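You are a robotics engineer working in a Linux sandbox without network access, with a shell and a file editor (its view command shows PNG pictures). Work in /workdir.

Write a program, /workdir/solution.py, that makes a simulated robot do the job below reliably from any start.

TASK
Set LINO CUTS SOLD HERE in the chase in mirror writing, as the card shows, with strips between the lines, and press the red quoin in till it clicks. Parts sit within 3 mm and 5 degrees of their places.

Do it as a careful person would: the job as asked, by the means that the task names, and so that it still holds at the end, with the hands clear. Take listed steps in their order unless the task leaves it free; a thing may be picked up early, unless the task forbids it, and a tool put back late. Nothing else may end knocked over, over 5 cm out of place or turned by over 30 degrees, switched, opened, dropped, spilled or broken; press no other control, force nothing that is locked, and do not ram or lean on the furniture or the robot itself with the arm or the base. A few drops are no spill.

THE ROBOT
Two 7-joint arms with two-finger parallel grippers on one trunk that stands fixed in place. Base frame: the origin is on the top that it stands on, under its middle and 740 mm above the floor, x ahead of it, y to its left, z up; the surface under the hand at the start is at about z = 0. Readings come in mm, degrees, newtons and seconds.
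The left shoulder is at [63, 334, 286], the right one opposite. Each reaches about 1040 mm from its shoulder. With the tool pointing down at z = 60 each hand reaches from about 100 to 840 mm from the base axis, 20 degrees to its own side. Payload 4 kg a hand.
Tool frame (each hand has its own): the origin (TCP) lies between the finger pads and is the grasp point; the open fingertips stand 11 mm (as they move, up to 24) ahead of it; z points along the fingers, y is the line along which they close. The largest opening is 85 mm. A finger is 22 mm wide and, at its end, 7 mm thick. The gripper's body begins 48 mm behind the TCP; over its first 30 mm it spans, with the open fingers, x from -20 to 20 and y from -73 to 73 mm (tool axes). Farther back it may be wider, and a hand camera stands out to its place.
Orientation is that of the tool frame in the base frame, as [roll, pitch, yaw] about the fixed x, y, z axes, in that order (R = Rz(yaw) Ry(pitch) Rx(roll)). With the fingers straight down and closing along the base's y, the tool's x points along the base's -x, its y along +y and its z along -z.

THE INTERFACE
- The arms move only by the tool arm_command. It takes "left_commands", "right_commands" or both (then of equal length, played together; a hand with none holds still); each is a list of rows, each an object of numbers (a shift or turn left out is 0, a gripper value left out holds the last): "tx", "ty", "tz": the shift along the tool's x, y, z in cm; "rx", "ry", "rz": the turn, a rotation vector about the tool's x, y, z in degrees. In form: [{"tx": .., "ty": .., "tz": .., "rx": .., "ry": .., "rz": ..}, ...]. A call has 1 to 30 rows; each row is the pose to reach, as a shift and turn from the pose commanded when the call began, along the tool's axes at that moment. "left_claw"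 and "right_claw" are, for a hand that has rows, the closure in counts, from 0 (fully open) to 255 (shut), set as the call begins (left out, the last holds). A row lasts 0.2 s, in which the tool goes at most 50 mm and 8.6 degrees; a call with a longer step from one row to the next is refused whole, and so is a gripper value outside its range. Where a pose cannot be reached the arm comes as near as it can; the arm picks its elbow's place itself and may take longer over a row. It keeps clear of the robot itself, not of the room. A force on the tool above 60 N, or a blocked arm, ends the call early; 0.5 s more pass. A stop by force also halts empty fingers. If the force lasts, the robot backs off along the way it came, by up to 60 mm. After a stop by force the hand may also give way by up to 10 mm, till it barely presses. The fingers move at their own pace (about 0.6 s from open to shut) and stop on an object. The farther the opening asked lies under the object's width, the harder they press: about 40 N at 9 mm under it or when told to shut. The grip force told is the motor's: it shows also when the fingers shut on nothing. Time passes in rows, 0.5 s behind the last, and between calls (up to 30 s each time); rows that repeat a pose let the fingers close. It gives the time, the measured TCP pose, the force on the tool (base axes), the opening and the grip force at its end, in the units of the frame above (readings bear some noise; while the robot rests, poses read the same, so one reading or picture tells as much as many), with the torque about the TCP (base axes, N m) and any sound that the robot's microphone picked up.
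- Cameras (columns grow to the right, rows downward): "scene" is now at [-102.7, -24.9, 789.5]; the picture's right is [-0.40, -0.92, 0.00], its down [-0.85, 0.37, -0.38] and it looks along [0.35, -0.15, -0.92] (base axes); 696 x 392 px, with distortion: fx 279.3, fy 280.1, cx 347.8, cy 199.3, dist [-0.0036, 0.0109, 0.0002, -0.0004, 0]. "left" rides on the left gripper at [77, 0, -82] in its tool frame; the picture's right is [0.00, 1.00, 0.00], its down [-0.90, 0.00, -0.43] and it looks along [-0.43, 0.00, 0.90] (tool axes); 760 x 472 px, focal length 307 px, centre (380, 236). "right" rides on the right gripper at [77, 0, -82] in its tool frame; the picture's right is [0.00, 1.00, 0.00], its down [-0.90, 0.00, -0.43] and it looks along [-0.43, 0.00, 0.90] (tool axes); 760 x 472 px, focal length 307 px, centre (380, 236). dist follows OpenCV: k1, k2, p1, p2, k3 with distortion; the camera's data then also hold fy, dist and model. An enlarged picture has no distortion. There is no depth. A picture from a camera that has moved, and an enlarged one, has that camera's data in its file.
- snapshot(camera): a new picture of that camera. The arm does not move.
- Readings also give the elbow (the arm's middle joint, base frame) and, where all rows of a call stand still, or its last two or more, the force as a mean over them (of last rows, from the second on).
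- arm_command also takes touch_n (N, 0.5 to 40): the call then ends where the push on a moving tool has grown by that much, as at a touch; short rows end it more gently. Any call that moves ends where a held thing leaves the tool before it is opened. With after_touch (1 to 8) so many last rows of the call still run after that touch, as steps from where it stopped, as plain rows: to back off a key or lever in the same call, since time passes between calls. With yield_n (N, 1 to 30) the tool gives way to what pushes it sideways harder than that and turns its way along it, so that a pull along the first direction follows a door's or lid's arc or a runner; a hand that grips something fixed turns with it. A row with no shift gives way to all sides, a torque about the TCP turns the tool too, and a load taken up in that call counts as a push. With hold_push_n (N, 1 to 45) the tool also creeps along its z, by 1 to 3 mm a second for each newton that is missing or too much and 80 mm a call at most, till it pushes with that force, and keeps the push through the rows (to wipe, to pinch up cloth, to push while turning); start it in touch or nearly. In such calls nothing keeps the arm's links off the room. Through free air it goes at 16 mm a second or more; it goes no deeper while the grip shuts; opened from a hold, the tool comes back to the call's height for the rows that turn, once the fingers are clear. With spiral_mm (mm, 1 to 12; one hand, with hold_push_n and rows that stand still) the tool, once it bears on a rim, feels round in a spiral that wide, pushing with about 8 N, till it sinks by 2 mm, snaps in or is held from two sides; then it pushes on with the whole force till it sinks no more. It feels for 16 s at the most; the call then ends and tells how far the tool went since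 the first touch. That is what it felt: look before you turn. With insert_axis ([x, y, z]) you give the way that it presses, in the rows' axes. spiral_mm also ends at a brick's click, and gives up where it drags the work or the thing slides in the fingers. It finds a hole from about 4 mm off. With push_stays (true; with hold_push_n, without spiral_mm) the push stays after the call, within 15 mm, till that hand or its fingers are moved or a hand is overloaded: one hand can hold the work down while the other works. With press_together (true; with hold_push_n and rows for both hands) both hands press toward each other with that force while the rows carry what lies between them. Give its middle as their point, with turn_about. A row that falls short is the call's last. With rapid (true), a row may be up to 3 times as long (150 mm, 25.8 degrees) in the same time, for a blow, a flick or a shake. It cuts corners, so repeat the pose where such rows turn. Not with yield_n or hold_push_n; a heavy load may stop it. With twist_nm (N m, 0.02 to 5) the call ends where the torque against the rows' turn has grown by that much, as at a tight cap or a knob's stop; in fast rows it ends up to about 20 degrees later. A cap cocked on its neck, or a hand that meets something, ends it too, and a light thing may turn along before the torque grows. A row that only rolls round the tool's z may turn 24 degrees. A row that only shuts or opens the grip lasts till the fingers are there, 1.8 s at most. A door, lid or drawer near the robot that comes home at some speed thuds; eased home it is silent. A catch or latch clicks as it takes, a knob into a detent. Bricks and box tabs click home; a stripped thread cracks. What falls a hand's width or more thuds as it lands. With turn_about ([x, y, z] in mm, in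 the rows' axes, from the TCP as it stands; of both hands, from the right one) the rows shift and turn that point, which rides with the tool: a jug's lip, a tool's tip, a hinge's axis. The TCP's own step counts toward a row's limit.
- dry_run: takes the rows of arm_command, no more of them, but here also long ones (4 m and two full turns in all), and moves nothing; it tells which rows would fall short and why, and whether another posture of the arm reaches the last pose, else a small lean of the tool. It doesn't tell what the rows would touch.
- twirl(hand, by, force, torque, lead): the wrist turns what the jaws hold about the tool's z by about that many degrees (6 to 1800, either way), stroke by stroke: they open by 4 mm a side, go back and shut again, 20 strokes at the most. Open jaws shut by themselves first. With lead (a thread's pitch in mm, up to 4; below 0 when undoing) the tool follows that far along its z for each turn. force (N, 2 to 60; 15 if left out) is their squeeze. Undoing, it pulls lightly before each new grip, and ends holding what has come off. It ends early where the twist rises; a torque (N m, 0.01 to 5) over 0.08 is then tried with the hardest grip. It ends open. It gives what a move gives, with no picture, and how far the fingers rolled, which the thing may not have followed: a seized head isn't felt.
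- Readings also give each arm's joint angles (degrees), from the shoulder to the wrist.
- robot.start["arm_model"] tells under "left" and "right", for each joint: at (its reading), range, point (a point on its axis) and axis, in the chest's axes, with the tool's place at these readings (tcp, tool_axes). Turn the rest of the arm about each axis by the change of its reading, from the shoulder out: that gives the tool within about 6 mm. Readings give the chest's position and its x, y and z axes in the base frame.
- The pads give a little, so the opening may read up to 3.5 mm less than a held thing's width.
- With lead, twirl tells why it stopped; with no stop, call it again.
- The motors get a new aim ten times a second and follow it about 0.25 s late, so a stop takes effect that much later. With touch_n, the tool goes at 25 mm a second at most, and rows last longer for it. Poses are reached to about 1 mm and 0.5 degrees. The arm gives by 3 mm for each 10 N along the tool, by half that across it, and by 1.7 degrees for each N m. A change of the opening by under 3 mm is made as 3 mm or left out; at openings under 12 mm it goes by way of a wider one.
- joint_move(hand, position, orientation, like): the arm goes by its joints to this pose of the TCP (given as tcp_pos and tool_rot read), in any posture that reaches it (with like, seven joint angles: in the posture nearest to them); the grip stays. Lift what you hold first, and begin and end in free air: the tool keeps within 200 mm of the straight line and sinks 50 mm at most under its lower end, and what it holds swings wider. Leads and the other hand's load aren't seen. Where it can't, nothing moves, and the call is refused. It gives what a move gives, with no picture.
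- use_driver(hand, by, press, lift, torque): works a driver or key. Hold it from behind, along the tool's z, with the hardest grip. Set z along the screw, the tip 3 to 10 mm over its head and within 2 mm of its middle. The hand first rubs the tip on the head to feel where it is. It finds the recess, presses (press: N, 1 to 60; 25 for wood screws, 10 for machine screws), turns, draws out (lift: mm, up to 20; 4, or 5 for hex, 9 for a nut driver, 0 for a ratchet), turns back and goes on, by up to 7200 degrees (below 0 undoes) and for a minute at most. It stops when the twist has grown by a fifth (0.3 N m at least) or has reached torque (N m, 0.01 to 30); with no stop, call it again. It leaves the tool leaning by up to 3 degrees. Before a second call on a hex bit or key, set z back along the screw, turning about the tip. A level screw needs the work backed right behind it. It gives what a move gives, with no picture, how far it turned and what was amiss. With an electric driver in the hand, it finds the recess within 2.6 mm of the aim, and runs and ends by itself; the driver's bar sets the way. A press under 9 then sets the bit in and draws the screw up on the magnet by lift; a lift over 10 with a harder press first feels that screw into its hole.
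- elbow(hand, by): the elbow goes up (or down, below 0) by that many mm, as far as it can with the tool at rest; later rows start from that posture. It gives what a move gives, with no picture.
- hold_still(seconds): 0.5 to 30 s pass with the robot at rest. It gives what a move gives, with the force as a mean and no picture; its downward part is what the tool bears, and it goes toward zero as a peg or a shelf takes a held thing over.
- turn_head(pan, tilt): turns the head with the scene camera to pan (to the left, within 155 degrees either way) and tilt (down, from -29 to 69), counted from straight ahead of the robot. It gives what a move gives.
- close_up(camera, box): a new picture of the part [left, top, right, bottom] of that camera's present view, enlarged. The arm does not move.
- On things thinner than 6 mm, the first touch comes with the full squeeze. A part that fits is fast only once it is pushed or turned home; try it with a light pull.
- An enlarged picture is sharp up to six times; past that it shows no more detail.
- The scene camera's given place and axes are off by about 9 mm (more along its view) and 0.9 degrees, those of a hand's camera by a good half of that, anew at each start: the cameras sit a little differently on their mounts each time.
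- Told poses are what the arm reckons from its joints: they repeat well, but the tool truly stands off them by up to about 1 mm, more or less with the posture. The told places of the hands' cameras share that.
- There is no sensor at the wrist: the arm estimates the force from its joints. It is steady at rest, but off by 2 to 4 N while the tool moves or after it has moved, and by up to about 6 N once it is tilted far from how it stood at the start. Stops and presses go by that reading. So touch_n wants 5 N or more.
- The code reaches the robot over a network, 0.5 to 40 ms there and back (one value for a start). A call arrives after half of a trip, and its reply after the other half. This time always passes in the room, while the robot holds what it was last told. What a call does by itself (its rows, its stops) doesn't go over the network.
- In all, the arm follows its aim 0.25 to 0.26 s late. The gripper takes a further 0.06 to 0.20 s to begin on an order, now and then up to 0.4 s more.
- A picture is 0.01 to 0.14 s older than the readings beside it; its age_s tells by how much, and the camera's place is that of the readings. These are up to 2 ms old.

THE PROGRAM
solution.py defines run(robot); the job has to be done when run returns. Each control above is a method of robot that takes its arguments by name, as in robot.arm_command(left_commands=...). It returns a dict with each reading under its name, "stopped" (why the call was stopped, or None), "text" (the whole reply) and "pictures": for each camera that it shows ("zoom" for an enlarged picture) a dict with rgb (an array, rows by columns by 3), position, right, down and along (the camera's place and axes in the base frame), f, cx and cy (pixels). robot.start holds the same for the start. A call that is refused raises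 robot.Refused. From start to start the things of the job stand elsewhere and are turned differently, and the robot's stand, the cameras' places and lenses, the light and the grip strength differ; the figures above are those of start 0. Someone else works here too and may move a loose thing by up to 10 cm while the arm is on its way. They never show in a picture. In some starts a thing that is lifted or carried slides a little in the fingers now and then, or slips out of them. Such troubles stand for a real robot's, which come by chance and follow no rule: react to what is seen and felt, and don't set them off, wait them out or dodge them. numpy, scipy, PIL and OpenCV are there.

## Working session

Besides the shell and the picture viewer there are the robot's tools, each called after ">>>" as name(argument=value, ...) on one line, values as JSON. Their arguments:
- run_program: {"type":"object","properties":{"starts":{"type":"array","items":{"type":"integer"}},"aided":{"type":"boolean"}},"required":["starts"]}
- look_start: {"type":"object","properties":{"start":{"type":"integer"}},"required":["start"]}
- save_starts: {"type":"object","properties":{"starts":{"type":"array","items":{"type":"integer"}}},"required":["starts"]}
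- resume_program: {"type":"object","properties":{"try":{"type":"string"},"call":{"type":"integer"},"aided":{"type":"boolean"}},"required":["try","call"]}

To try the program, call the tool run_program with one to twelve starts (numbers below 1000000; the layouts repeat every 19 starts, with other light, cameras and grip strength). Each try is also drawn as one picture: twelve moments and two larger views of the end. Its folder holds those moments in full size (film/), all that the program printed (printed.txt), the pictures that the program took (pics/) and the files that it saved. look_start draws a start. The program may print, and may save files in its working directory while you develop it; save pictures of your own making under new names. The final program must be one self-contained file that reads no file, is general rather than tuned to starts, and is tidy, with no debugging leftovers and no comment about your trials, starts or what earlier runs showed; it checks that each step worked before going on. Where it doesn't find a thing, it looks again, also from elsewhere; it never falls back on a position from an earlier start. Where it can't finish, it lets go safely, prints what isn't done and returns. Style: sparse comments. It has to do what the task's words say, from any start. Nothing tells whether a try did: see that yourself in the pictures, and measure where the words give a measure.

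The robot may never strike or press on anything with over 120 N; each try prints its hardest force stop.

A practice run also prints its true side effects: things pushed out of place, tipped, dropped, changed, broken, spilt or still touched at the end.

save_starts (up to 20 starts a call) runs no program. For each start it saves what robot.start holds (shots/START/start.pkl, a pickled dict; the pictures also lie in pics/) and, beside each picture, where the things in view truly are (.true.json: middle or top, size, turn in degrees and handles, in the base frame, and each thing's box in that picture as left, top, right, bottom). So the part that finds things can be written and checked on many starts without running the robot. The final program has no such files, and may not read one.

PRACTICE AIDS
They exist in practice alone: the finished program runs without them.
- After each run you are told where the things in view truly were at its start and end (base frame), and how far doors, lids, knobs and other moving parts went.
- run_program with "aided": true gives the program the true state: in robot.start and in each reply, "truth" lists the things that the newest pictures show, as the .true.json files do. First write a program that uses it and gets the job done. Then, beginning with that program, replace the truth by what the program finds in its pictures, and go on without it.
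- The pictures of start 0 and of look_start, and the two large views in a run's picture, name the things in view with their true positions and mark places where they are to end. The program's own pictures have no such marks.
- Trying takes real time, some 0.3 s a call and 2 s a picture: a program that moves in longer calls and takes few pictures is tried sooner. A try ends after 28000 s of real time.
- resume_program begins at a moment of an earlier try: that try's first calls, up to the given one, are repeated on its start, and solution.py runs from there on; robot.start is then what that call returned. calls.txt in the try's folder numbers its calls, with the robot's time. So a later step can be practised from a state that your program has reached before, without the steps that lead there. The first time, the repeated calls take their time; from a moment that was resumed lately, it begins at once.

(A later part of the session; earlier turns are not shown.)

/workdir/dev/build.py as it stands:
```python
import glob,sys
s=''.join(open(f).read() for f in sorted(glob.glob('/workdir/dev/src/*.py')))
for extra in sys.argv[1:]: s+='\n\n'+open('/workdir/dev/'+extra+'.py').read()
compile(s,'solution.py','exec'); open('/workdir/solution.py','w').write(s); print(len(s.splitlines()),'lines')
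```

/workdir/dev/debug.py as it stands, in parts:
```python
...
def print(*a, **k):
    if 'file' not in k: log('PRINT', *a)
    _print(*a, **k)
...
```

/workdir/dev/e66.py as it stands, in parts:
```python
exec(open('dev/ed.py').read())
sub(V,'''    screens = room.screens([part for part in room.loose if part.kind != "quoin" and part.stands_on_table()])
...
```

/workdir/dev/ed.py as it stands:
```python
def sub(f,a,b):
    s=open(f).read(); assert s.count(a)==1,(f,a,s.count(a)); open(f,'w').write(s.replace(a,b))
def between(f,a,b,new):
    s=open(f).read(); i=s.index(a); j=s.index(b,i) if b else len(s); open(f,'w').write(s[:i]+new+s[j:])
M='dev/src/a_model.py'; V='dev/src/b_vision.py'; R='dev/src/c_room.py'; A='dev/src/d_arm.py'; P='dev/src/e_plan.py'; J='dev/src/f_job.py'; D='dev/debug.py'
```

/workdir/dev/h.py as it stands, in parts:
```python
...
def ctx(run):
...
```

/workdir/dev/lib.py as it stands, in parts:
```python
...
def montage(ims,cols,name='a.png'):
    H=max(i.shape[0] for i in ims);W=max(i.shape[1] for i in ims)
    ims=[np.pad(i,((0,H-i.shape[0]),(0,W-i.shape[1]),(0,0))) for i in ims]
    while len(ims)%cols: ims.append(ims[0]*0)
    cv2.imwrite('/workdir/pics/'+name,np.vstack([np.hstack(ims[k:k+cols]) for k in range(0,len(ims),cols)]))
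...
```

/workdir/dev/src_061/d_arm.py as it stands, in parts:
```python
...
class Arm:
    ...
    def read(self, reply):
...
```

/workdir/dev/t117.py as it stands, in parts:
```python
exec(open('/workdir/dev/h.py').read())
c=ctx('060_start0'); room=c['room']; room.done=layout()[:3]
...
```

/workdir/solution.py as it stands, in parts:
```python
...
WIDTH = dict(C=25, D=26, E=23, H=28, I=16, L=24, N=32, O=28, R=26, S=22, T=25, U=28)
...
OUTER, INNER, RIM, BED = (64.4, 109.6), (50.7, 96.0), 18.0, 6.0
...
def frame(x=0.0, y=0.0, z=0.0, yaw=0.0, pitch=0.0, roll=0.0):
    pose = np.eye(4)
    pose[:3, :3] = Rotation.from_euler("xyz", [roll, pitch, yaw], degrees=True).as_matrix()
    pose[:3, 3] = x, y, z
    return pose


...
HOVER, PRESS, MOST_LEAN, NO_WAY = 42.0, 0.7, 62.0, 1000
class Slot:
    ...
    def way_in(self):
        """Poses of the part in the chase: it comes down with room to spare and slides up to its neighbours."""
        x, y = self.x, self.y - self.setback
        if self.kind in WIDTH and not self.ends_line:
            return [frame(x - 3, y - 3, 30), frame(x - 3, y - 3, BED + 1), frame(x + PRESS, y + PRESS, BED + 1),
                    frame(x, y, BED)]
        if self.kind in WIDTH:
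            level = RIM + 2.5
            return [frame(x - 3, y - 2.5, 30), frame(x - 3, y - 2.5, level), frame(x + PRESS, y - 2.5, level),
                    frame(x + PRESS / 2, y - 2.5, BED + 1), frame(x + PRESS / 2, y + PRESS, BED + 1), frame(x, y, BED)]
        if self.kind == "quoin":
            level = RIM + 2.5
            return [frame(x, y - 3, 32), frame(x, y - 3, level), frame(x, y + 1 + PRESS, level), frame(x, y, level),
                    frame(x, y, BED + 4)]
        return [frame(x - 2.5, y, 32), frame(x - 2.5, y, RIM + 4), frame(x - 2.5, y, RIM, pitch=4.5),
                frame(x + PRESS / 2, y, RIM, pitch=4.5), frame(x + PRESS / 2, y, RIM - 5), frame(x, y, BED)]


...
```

View /workdir/pics/a.png

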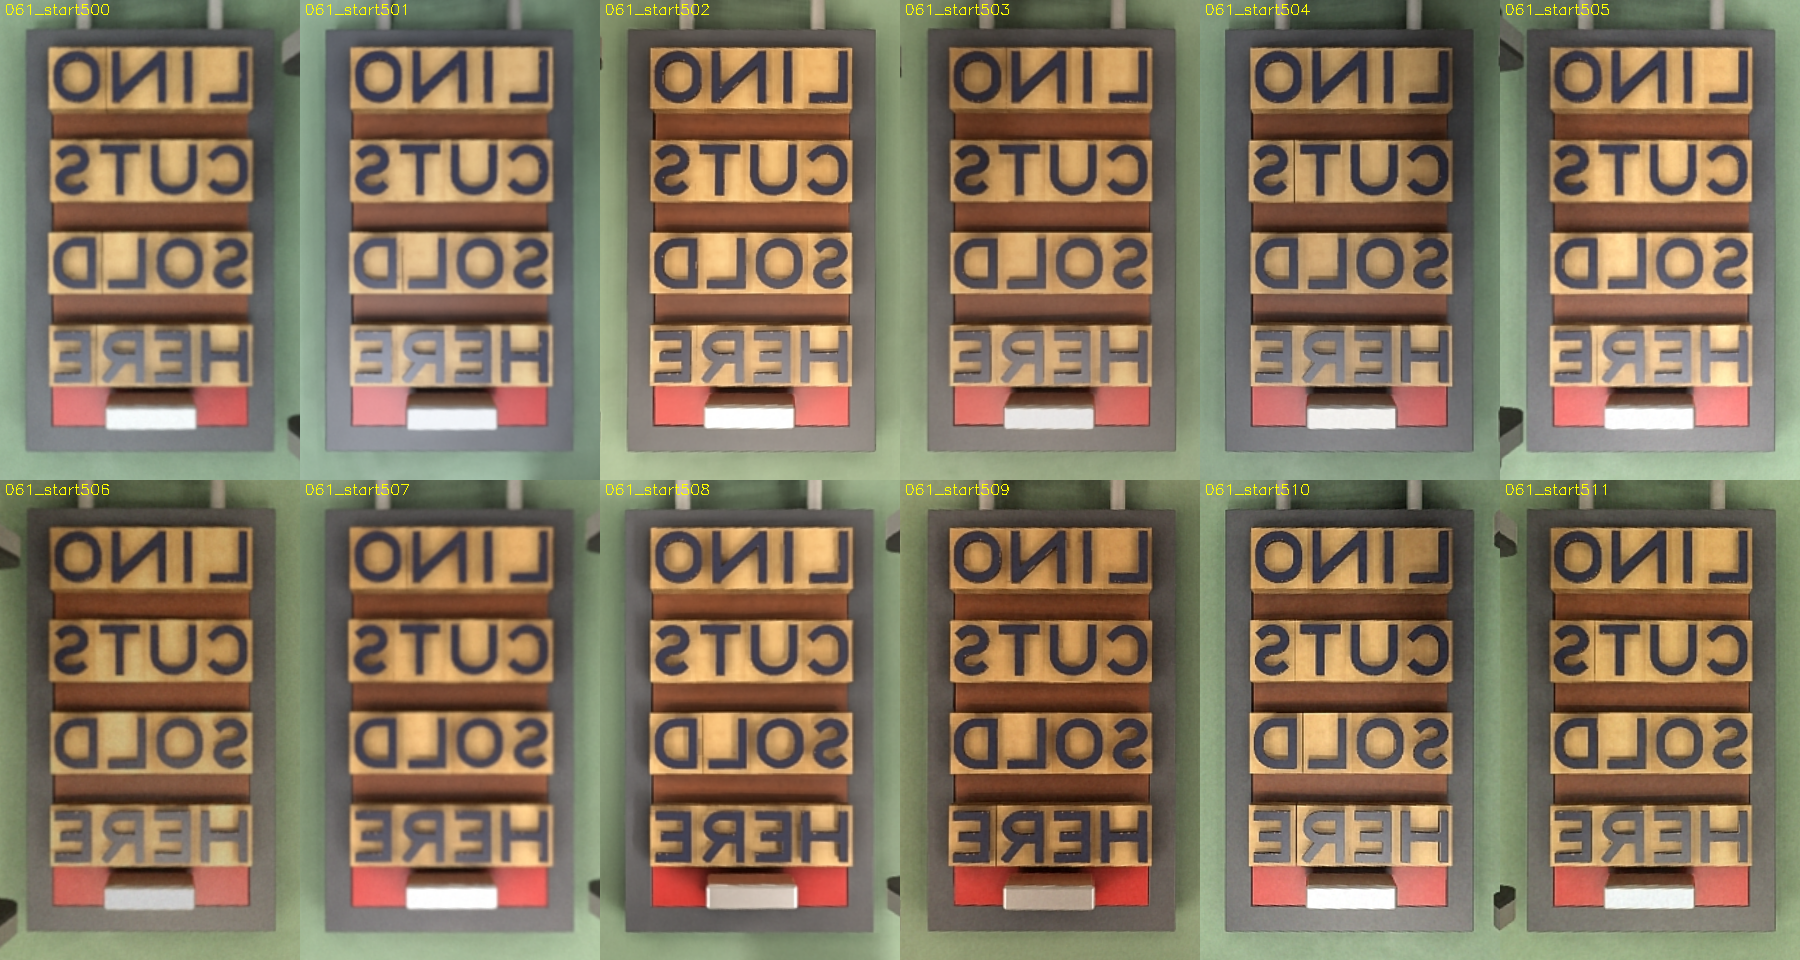

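```bash
cd /workdir && awk '{ if (match($0,/\[[0-9]+/)) { n=substr($0,RSTART+1,RLENGTH-1)+0; if (n>=500 && n<=600) print } }' runs/061_start509/log.txt | grep -v "elbow\|\]     [lr] [0-9]*  \[" | cut -c1-170 | head -40; cat > dev/t118.py <<'E'
exec(open('/workdir/dev/h.py').read())
c=ctx('061_start509'); ims=[]
ks=[k for k in c['M'] if 505<k<=521]; print(ks)
for k in ks[-3:]:
    im=cv2.imread(c['M'][k]); cv2.putText(im,str(k),(5,20),0,0.7,(0,0,255),2); ims.append(im)
montage(ims,2)
E
python3 dev/t118.py
```

```text
[501 929s]     r 17 {'touch_n': 12} [265.6, -161.7, 42.7] [-179.9, 0.3, 90.1] F [-0.4, 0.1, 1.6] gap 29.9 q [ 36  28  -4 139   8  14  43] 
[502 931s]     r 3 {'right_claw': 142} [265.6, -161.7, 42.7] [-179.9, 0.3, 90.1] F [0.6, 0.8, 1.5] gap 38.1 q [ 36  28  -4 139   8  14  43] 
[504 932s]   SET E [-1.18 -0.31  0.12] 0.96 
[504 932s] approach left R [ 255.2 -319.3   -0.   -66.7] tool [ 255. -319.   37.  113.    0.    0.] open 54
[508 939s]     l 15 {'left_claw': 94} [514.6, 412.0, 257.5] [179.9, -0.1, -36.0] F [-1.3, -0.1, -0.3] gap 54.1 q [-16  24  -9  86   4  70  43] 
[509 940s]     l 14 {'left_claw': 94} [451.1, 54.4, 164.6] [-179.9, 0.1, -52.1] F [-0.5, -0.4, 1.8] gap 54.1 q [ 25  32 -15  92   9  57   9] 
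[510 942s]     l 14 {'left_claw': 94} [255.8, -318.4, 79.0] [-179.9, 0.0, -66.6] F [0.7, -0.6, 0.6] gap 54.1 q [ 69  64 -14  42  14  75 -12] 
[511 943s] approach -> True [ 255.8 -316.    -0.   -67.2] slant 0.0
[513 945s]     l 8 {'touch_n': 8} [256.6, -315.4, 36.5] [-179.9, -0.1, -67.1] F [0.7, 0.0, -0.7] gap 54.1 q [ 68  66 -14  46  14  69 -12] 
[514 947s]     l 3 {'left_claw': 201} [256.6, -315.3, 36.5] [-179.9, 0.0, -67.1] F [0.7, 0.0, -0.5] gap 29.9 q [ 68  66 -14  46  14  69 -12] 
[514 947s] place R
[515 947s]   HELD first R [-0.32  0.83  0.   -0.   -0.    1.2 ] [0.89]
[520 955s]   HELD later R [-0.2  -0.07  0.02 -0.03 -0.08  0.01] [0.93, 0.92, 0.7, 0.27, 0.26, 0.09, 0.09, 0.09]
[522 960s]     l 17 {'touch_n': 12} [264.7, -137.6, 61.6] [179.9, -0.1, -90.5] F [0.9, -0.5, 0.8] gap 29.9 q [ 58  44 -13  91  12  46  14] {'stopped': "stopped in row 6 (
[522 960s] PRINT Trying again: the R met something on its way in.
[522 960s] take_stock 
[522 960s] empty_hand 
[524 964s] put_down 
[527 972s]     l 8 {'touch_n': 6} [325.0, -24.9, 36.4] [179.9, 0.0, -1.2] F [-0.4, -1.5, 0.5] gap 29.9 q [ 59  40   9 107 -10  34 -43] 
[528 973s]     l 3 {'left_claw': 130} [325.0, -24.9, 36.4] [179.9, 0.0, -1.2] F [-0.5, -1.3, 0.2] gap 42.2 q [ 59  40   9 107 -10  34 -43] 
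[529 974s] put_down -> [325. -25.   0.   0.] slant 0
[532 980s] look_around scene
[533 982s] look_around -> 3 quoin(446,-409,76,z11,s90) E(317,-350,-35) R(325,-25,0) unclear []
[534 985s]     l 18 {'left_claw': 1} [498.5, 326.6, 249.4] [-179.8, -8.2, -15.1] F [0.4, -0.5, 0.1] gap 85.3 q [ 10  15  14 100  -8  57  22] 
[535 988s]     l 17 {'left_claw': 1} [284.6, -144.1, 139.3] [-179.9, -14.8, -14.7] F [0.1, 0.0, 2.0] gap 85.3 q [ 77  34   7  96  12  43 -64] 
[536 988s]   SET H [-0.24 -0.64  0.13] 0.98 
[536 988s]   SET E [-2.14 -0.67  0.1 ] 0.99 
[536 988s] look_around left
[537 990s] look_around -> 3 quoin(446,-409,76,z11,s90) E(318,-353,-35) R(324,-25,-0) unclear []
[537 990s] take_stock -> done 17
[537 990s] approach left R [324.2 -24.8  -0.   -0.5] tool [324. -25.  37.  -0.   0.  -0.] open 54
[538 992s]     l 14 {'left_claw': 94} [306.0, -79.1, 106.6] [-173.3, 0.1, -104.2] F [0.1, -1.3, -0.7] gap 54.4 q [ 48  36 -22 101  26  44  21] 
[539 994s]     l 13 {'left_claw': 94} [323.4, -24.9, 78.0] [-179.9, 0.0, 179.5] F [0.6, -1.0, 0.9] gap 54.4 q [ 25  44 -44 104  40  48  92] 
[541 996s] approach -> True [326.5 -24.8   0.   -0.2] slant 0.0
[543 998s]     l 8 {'touch_n': 8} [326.3, -24.5, 37.1] [-179.9, 0.1, 179.6] F [-0.1, -0.3, -0.4] gap 54.4 q [ 48  40  -7 106   8  34 120] 
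[544 999s]     l 3 {'left_claw': 201} [326.4, -24.6, 37.1] [-179.9, 0.1, 179.6] F [-0.1, -0.2, -0.1] gap 29.9 q [ 48  40  -7 106   8  34 120] 
[544 999s] place R
[545 1000s]   HELD first R [ 0.1   0.42  0.   -0.    0.    0.77] [0.74]
[552 1014s]   HELD later R [ 0.09  0.16 -0.13  0.04  0.27  0.09] [0.82, 0.82, 0.21, 0.18, 0.18, 0.18, 0.1, 0.1]
[554 1021s]     l 17 {'touch_n': 12} [266.5, -140.4, 43.3] [-179.7, 0.5, 89.6] F [-2.1, -0.2, 3.3] gap 29.9 q [  76   46   16   92  -18   44 -141] 
[511, 515, 519, 520]
```

View /workdir/pics/a.png

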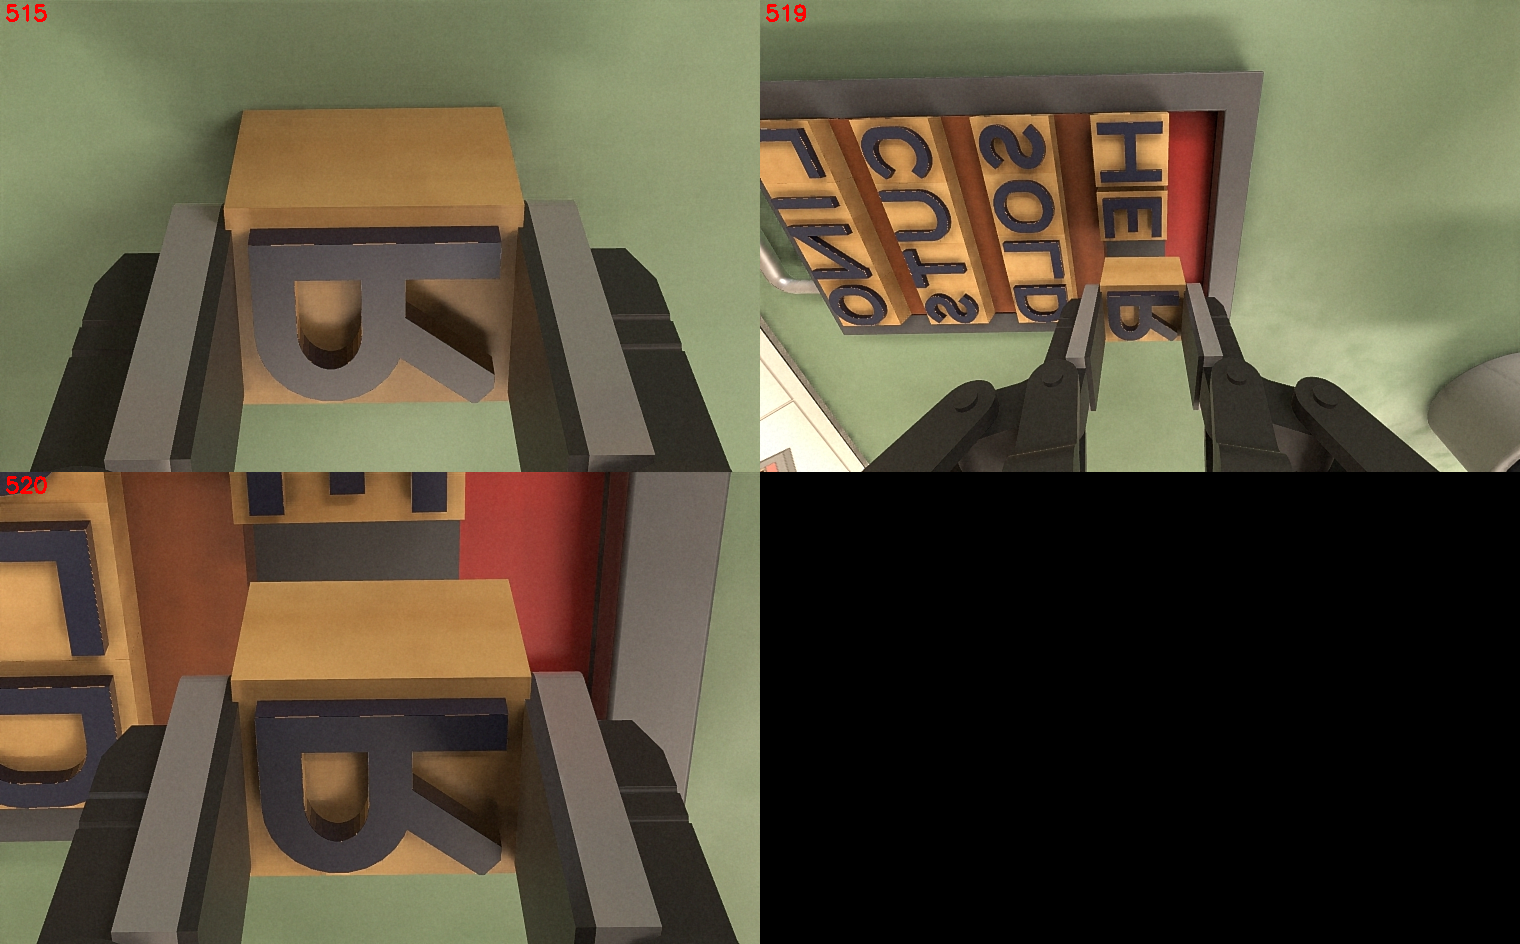

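```bash
cd /workdir && cat > dev/e67.py <<'E'
exec(open('dev/ed.py').read())
sub(P,'''        x, y = self.x, self.y - self.setback
        if self.kind in WIDTH and not self.ends_line:
            return [frame(x - 3, y - 3, 30), frame(x - 3, y - 3, BED + 1), frame(x + PRESS, y + PRESS, BED + 1),
                    frame(x, y, BED)]
        if self.kind in WIDTH:
            level = RIM + 2.5
            return [frame(x - 3, y - 2.5, 30), frame(x - 3, y - 2.5, level), frame(x + PRESS, y - 2.5, level),
                    frame(x + PRESS / 2, y - 2.5, BED + 1), frame(x + PRESS / 2, y + PRESS, BED + 1), frame(x, y, BED)]
        if self.kind == "quoin":
            level = RIM + 2.5
            return''','''        x, y, level = self.x, self.y - self.setback, RIM + 2.5
        if self.kind in WIDTH and not self.ends_line:
            return [frame(x - 4.5, y - 3, 30), frame(x - 4.5, y - 3, BED + 1), frame(x + PRESS, y + PRESS, BED + 1),
                    frame(x, y, BED)]
        if self.kind in WIDTH:
            return [frame(x - 4.5, y - 2.5, 30), frame(x - 4.5, y - 2.5, level), frame(x + PRESS, y - 2.5, level),
                    frame(x + PRESS / 2, y - 2.5, BED + 1), frame(x + PRESS / 2, y + PRESS, BED + 1), frame(x, y, BED)]
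        if self.kind == "quoin":
            return''')
E
python3 dev/e67.py && python3 dev/build.py && rm -rf dev/src_062 && cp -r dev/src dev/src_062 && awk 'length>120' solution.py; python3 - <<'E'
import ast,re,tokenize
s=open('/workdir/solution.py').read(); t=ast.parse(s)
names=[n.name for n in ast.walk(t) if isinstance(n,(ast.FunctionDef,ast.ClassDef))]
names+=[x.id for n in t.body if isinstance(n,ast.Assign) for tg in n.targets for x in ast.walk(tg) if isinstance(x,ast.Name)]
names+=[a.asname or a.name for n in t.body if isinstance(n,(ast.Import,ast.ImportFrom)) for a in n.names]
print('unused',[n for n in set(names) if len(re.findall(r'\b'+n+r'\b',s))<2])
print('io',re.findall(r'\bopen\(|imread|imwrite|pickle|truth|np\.load|np\.save|\blog\(\'',s))
print([l.strip() for l in s.splitlines() if 'print(' in l])
for k in tokenize.generate_tokens(open('/workdir/solution.py').readline):
    if k.type==tokenize.COMMENT and '-----' not in k.string: print(k.string)
E
```

```text
2145 lines
unused []
io []
['print(f"Trying again: {trouble}.")', 'print("Done: the lines are set and the quoin has clicked in.")', 'print(f"Not done: {reason}. Not in place: {\', \'.join(slot.kind for slot in job.remaining()) or \'nothing\'}.")']
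# Mixes of red, green and blue that rise across an edge, going outward, and the power that the colours are raised to:
# a blurred edge between bright and dark is steepest at its true place only in linear light.
# How far a fitted pose may shift and turn.
# What is overexposed bleeds over its edges, which shifts them and makes them less true.
# Red counts for less where the chase's own mark shows.
# The stances of a block differ in little but where its letter shows.
# One view tells less than the survey did, so it only counts where the part has clearly moved.
# Its place is marked in red, so it is known by its bright knob.
# The card may hide some of the sheet, and stands about in line with it.
# The room that is left to the wall and the boards, before and after the cameras are calibrated.
# Higher up the wall gets more room, as the elbow's way is not known closely; then comes the shelf.
# As long as a board has not been seen, all the place beside the other is kept for it.
# The commanded pose is never told, so it is tracked and drawn toward the readings in free air.
# The last joint has to unwind through the range that it otherwise keeps out of.
# The elbow wanders as the hand moves, so it is put back up: more often near the wall or with a leaning hand.
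# An upright upper arm may have spun about itself, or the wrist flipped over; either would run into a stop.
# Too long to be held by its ends, it is tilted until it rolls over when let go.
# A picture that shows too little may also make the sums on it fail.
# -- finding things
# -- handling parts
# One finger is under the part and would lift it again.
# It has entered but rubs, and the hand has given way; or a strip's free end has caught on the rim.
# The arm has given under the push, which is eased off slowly.
```

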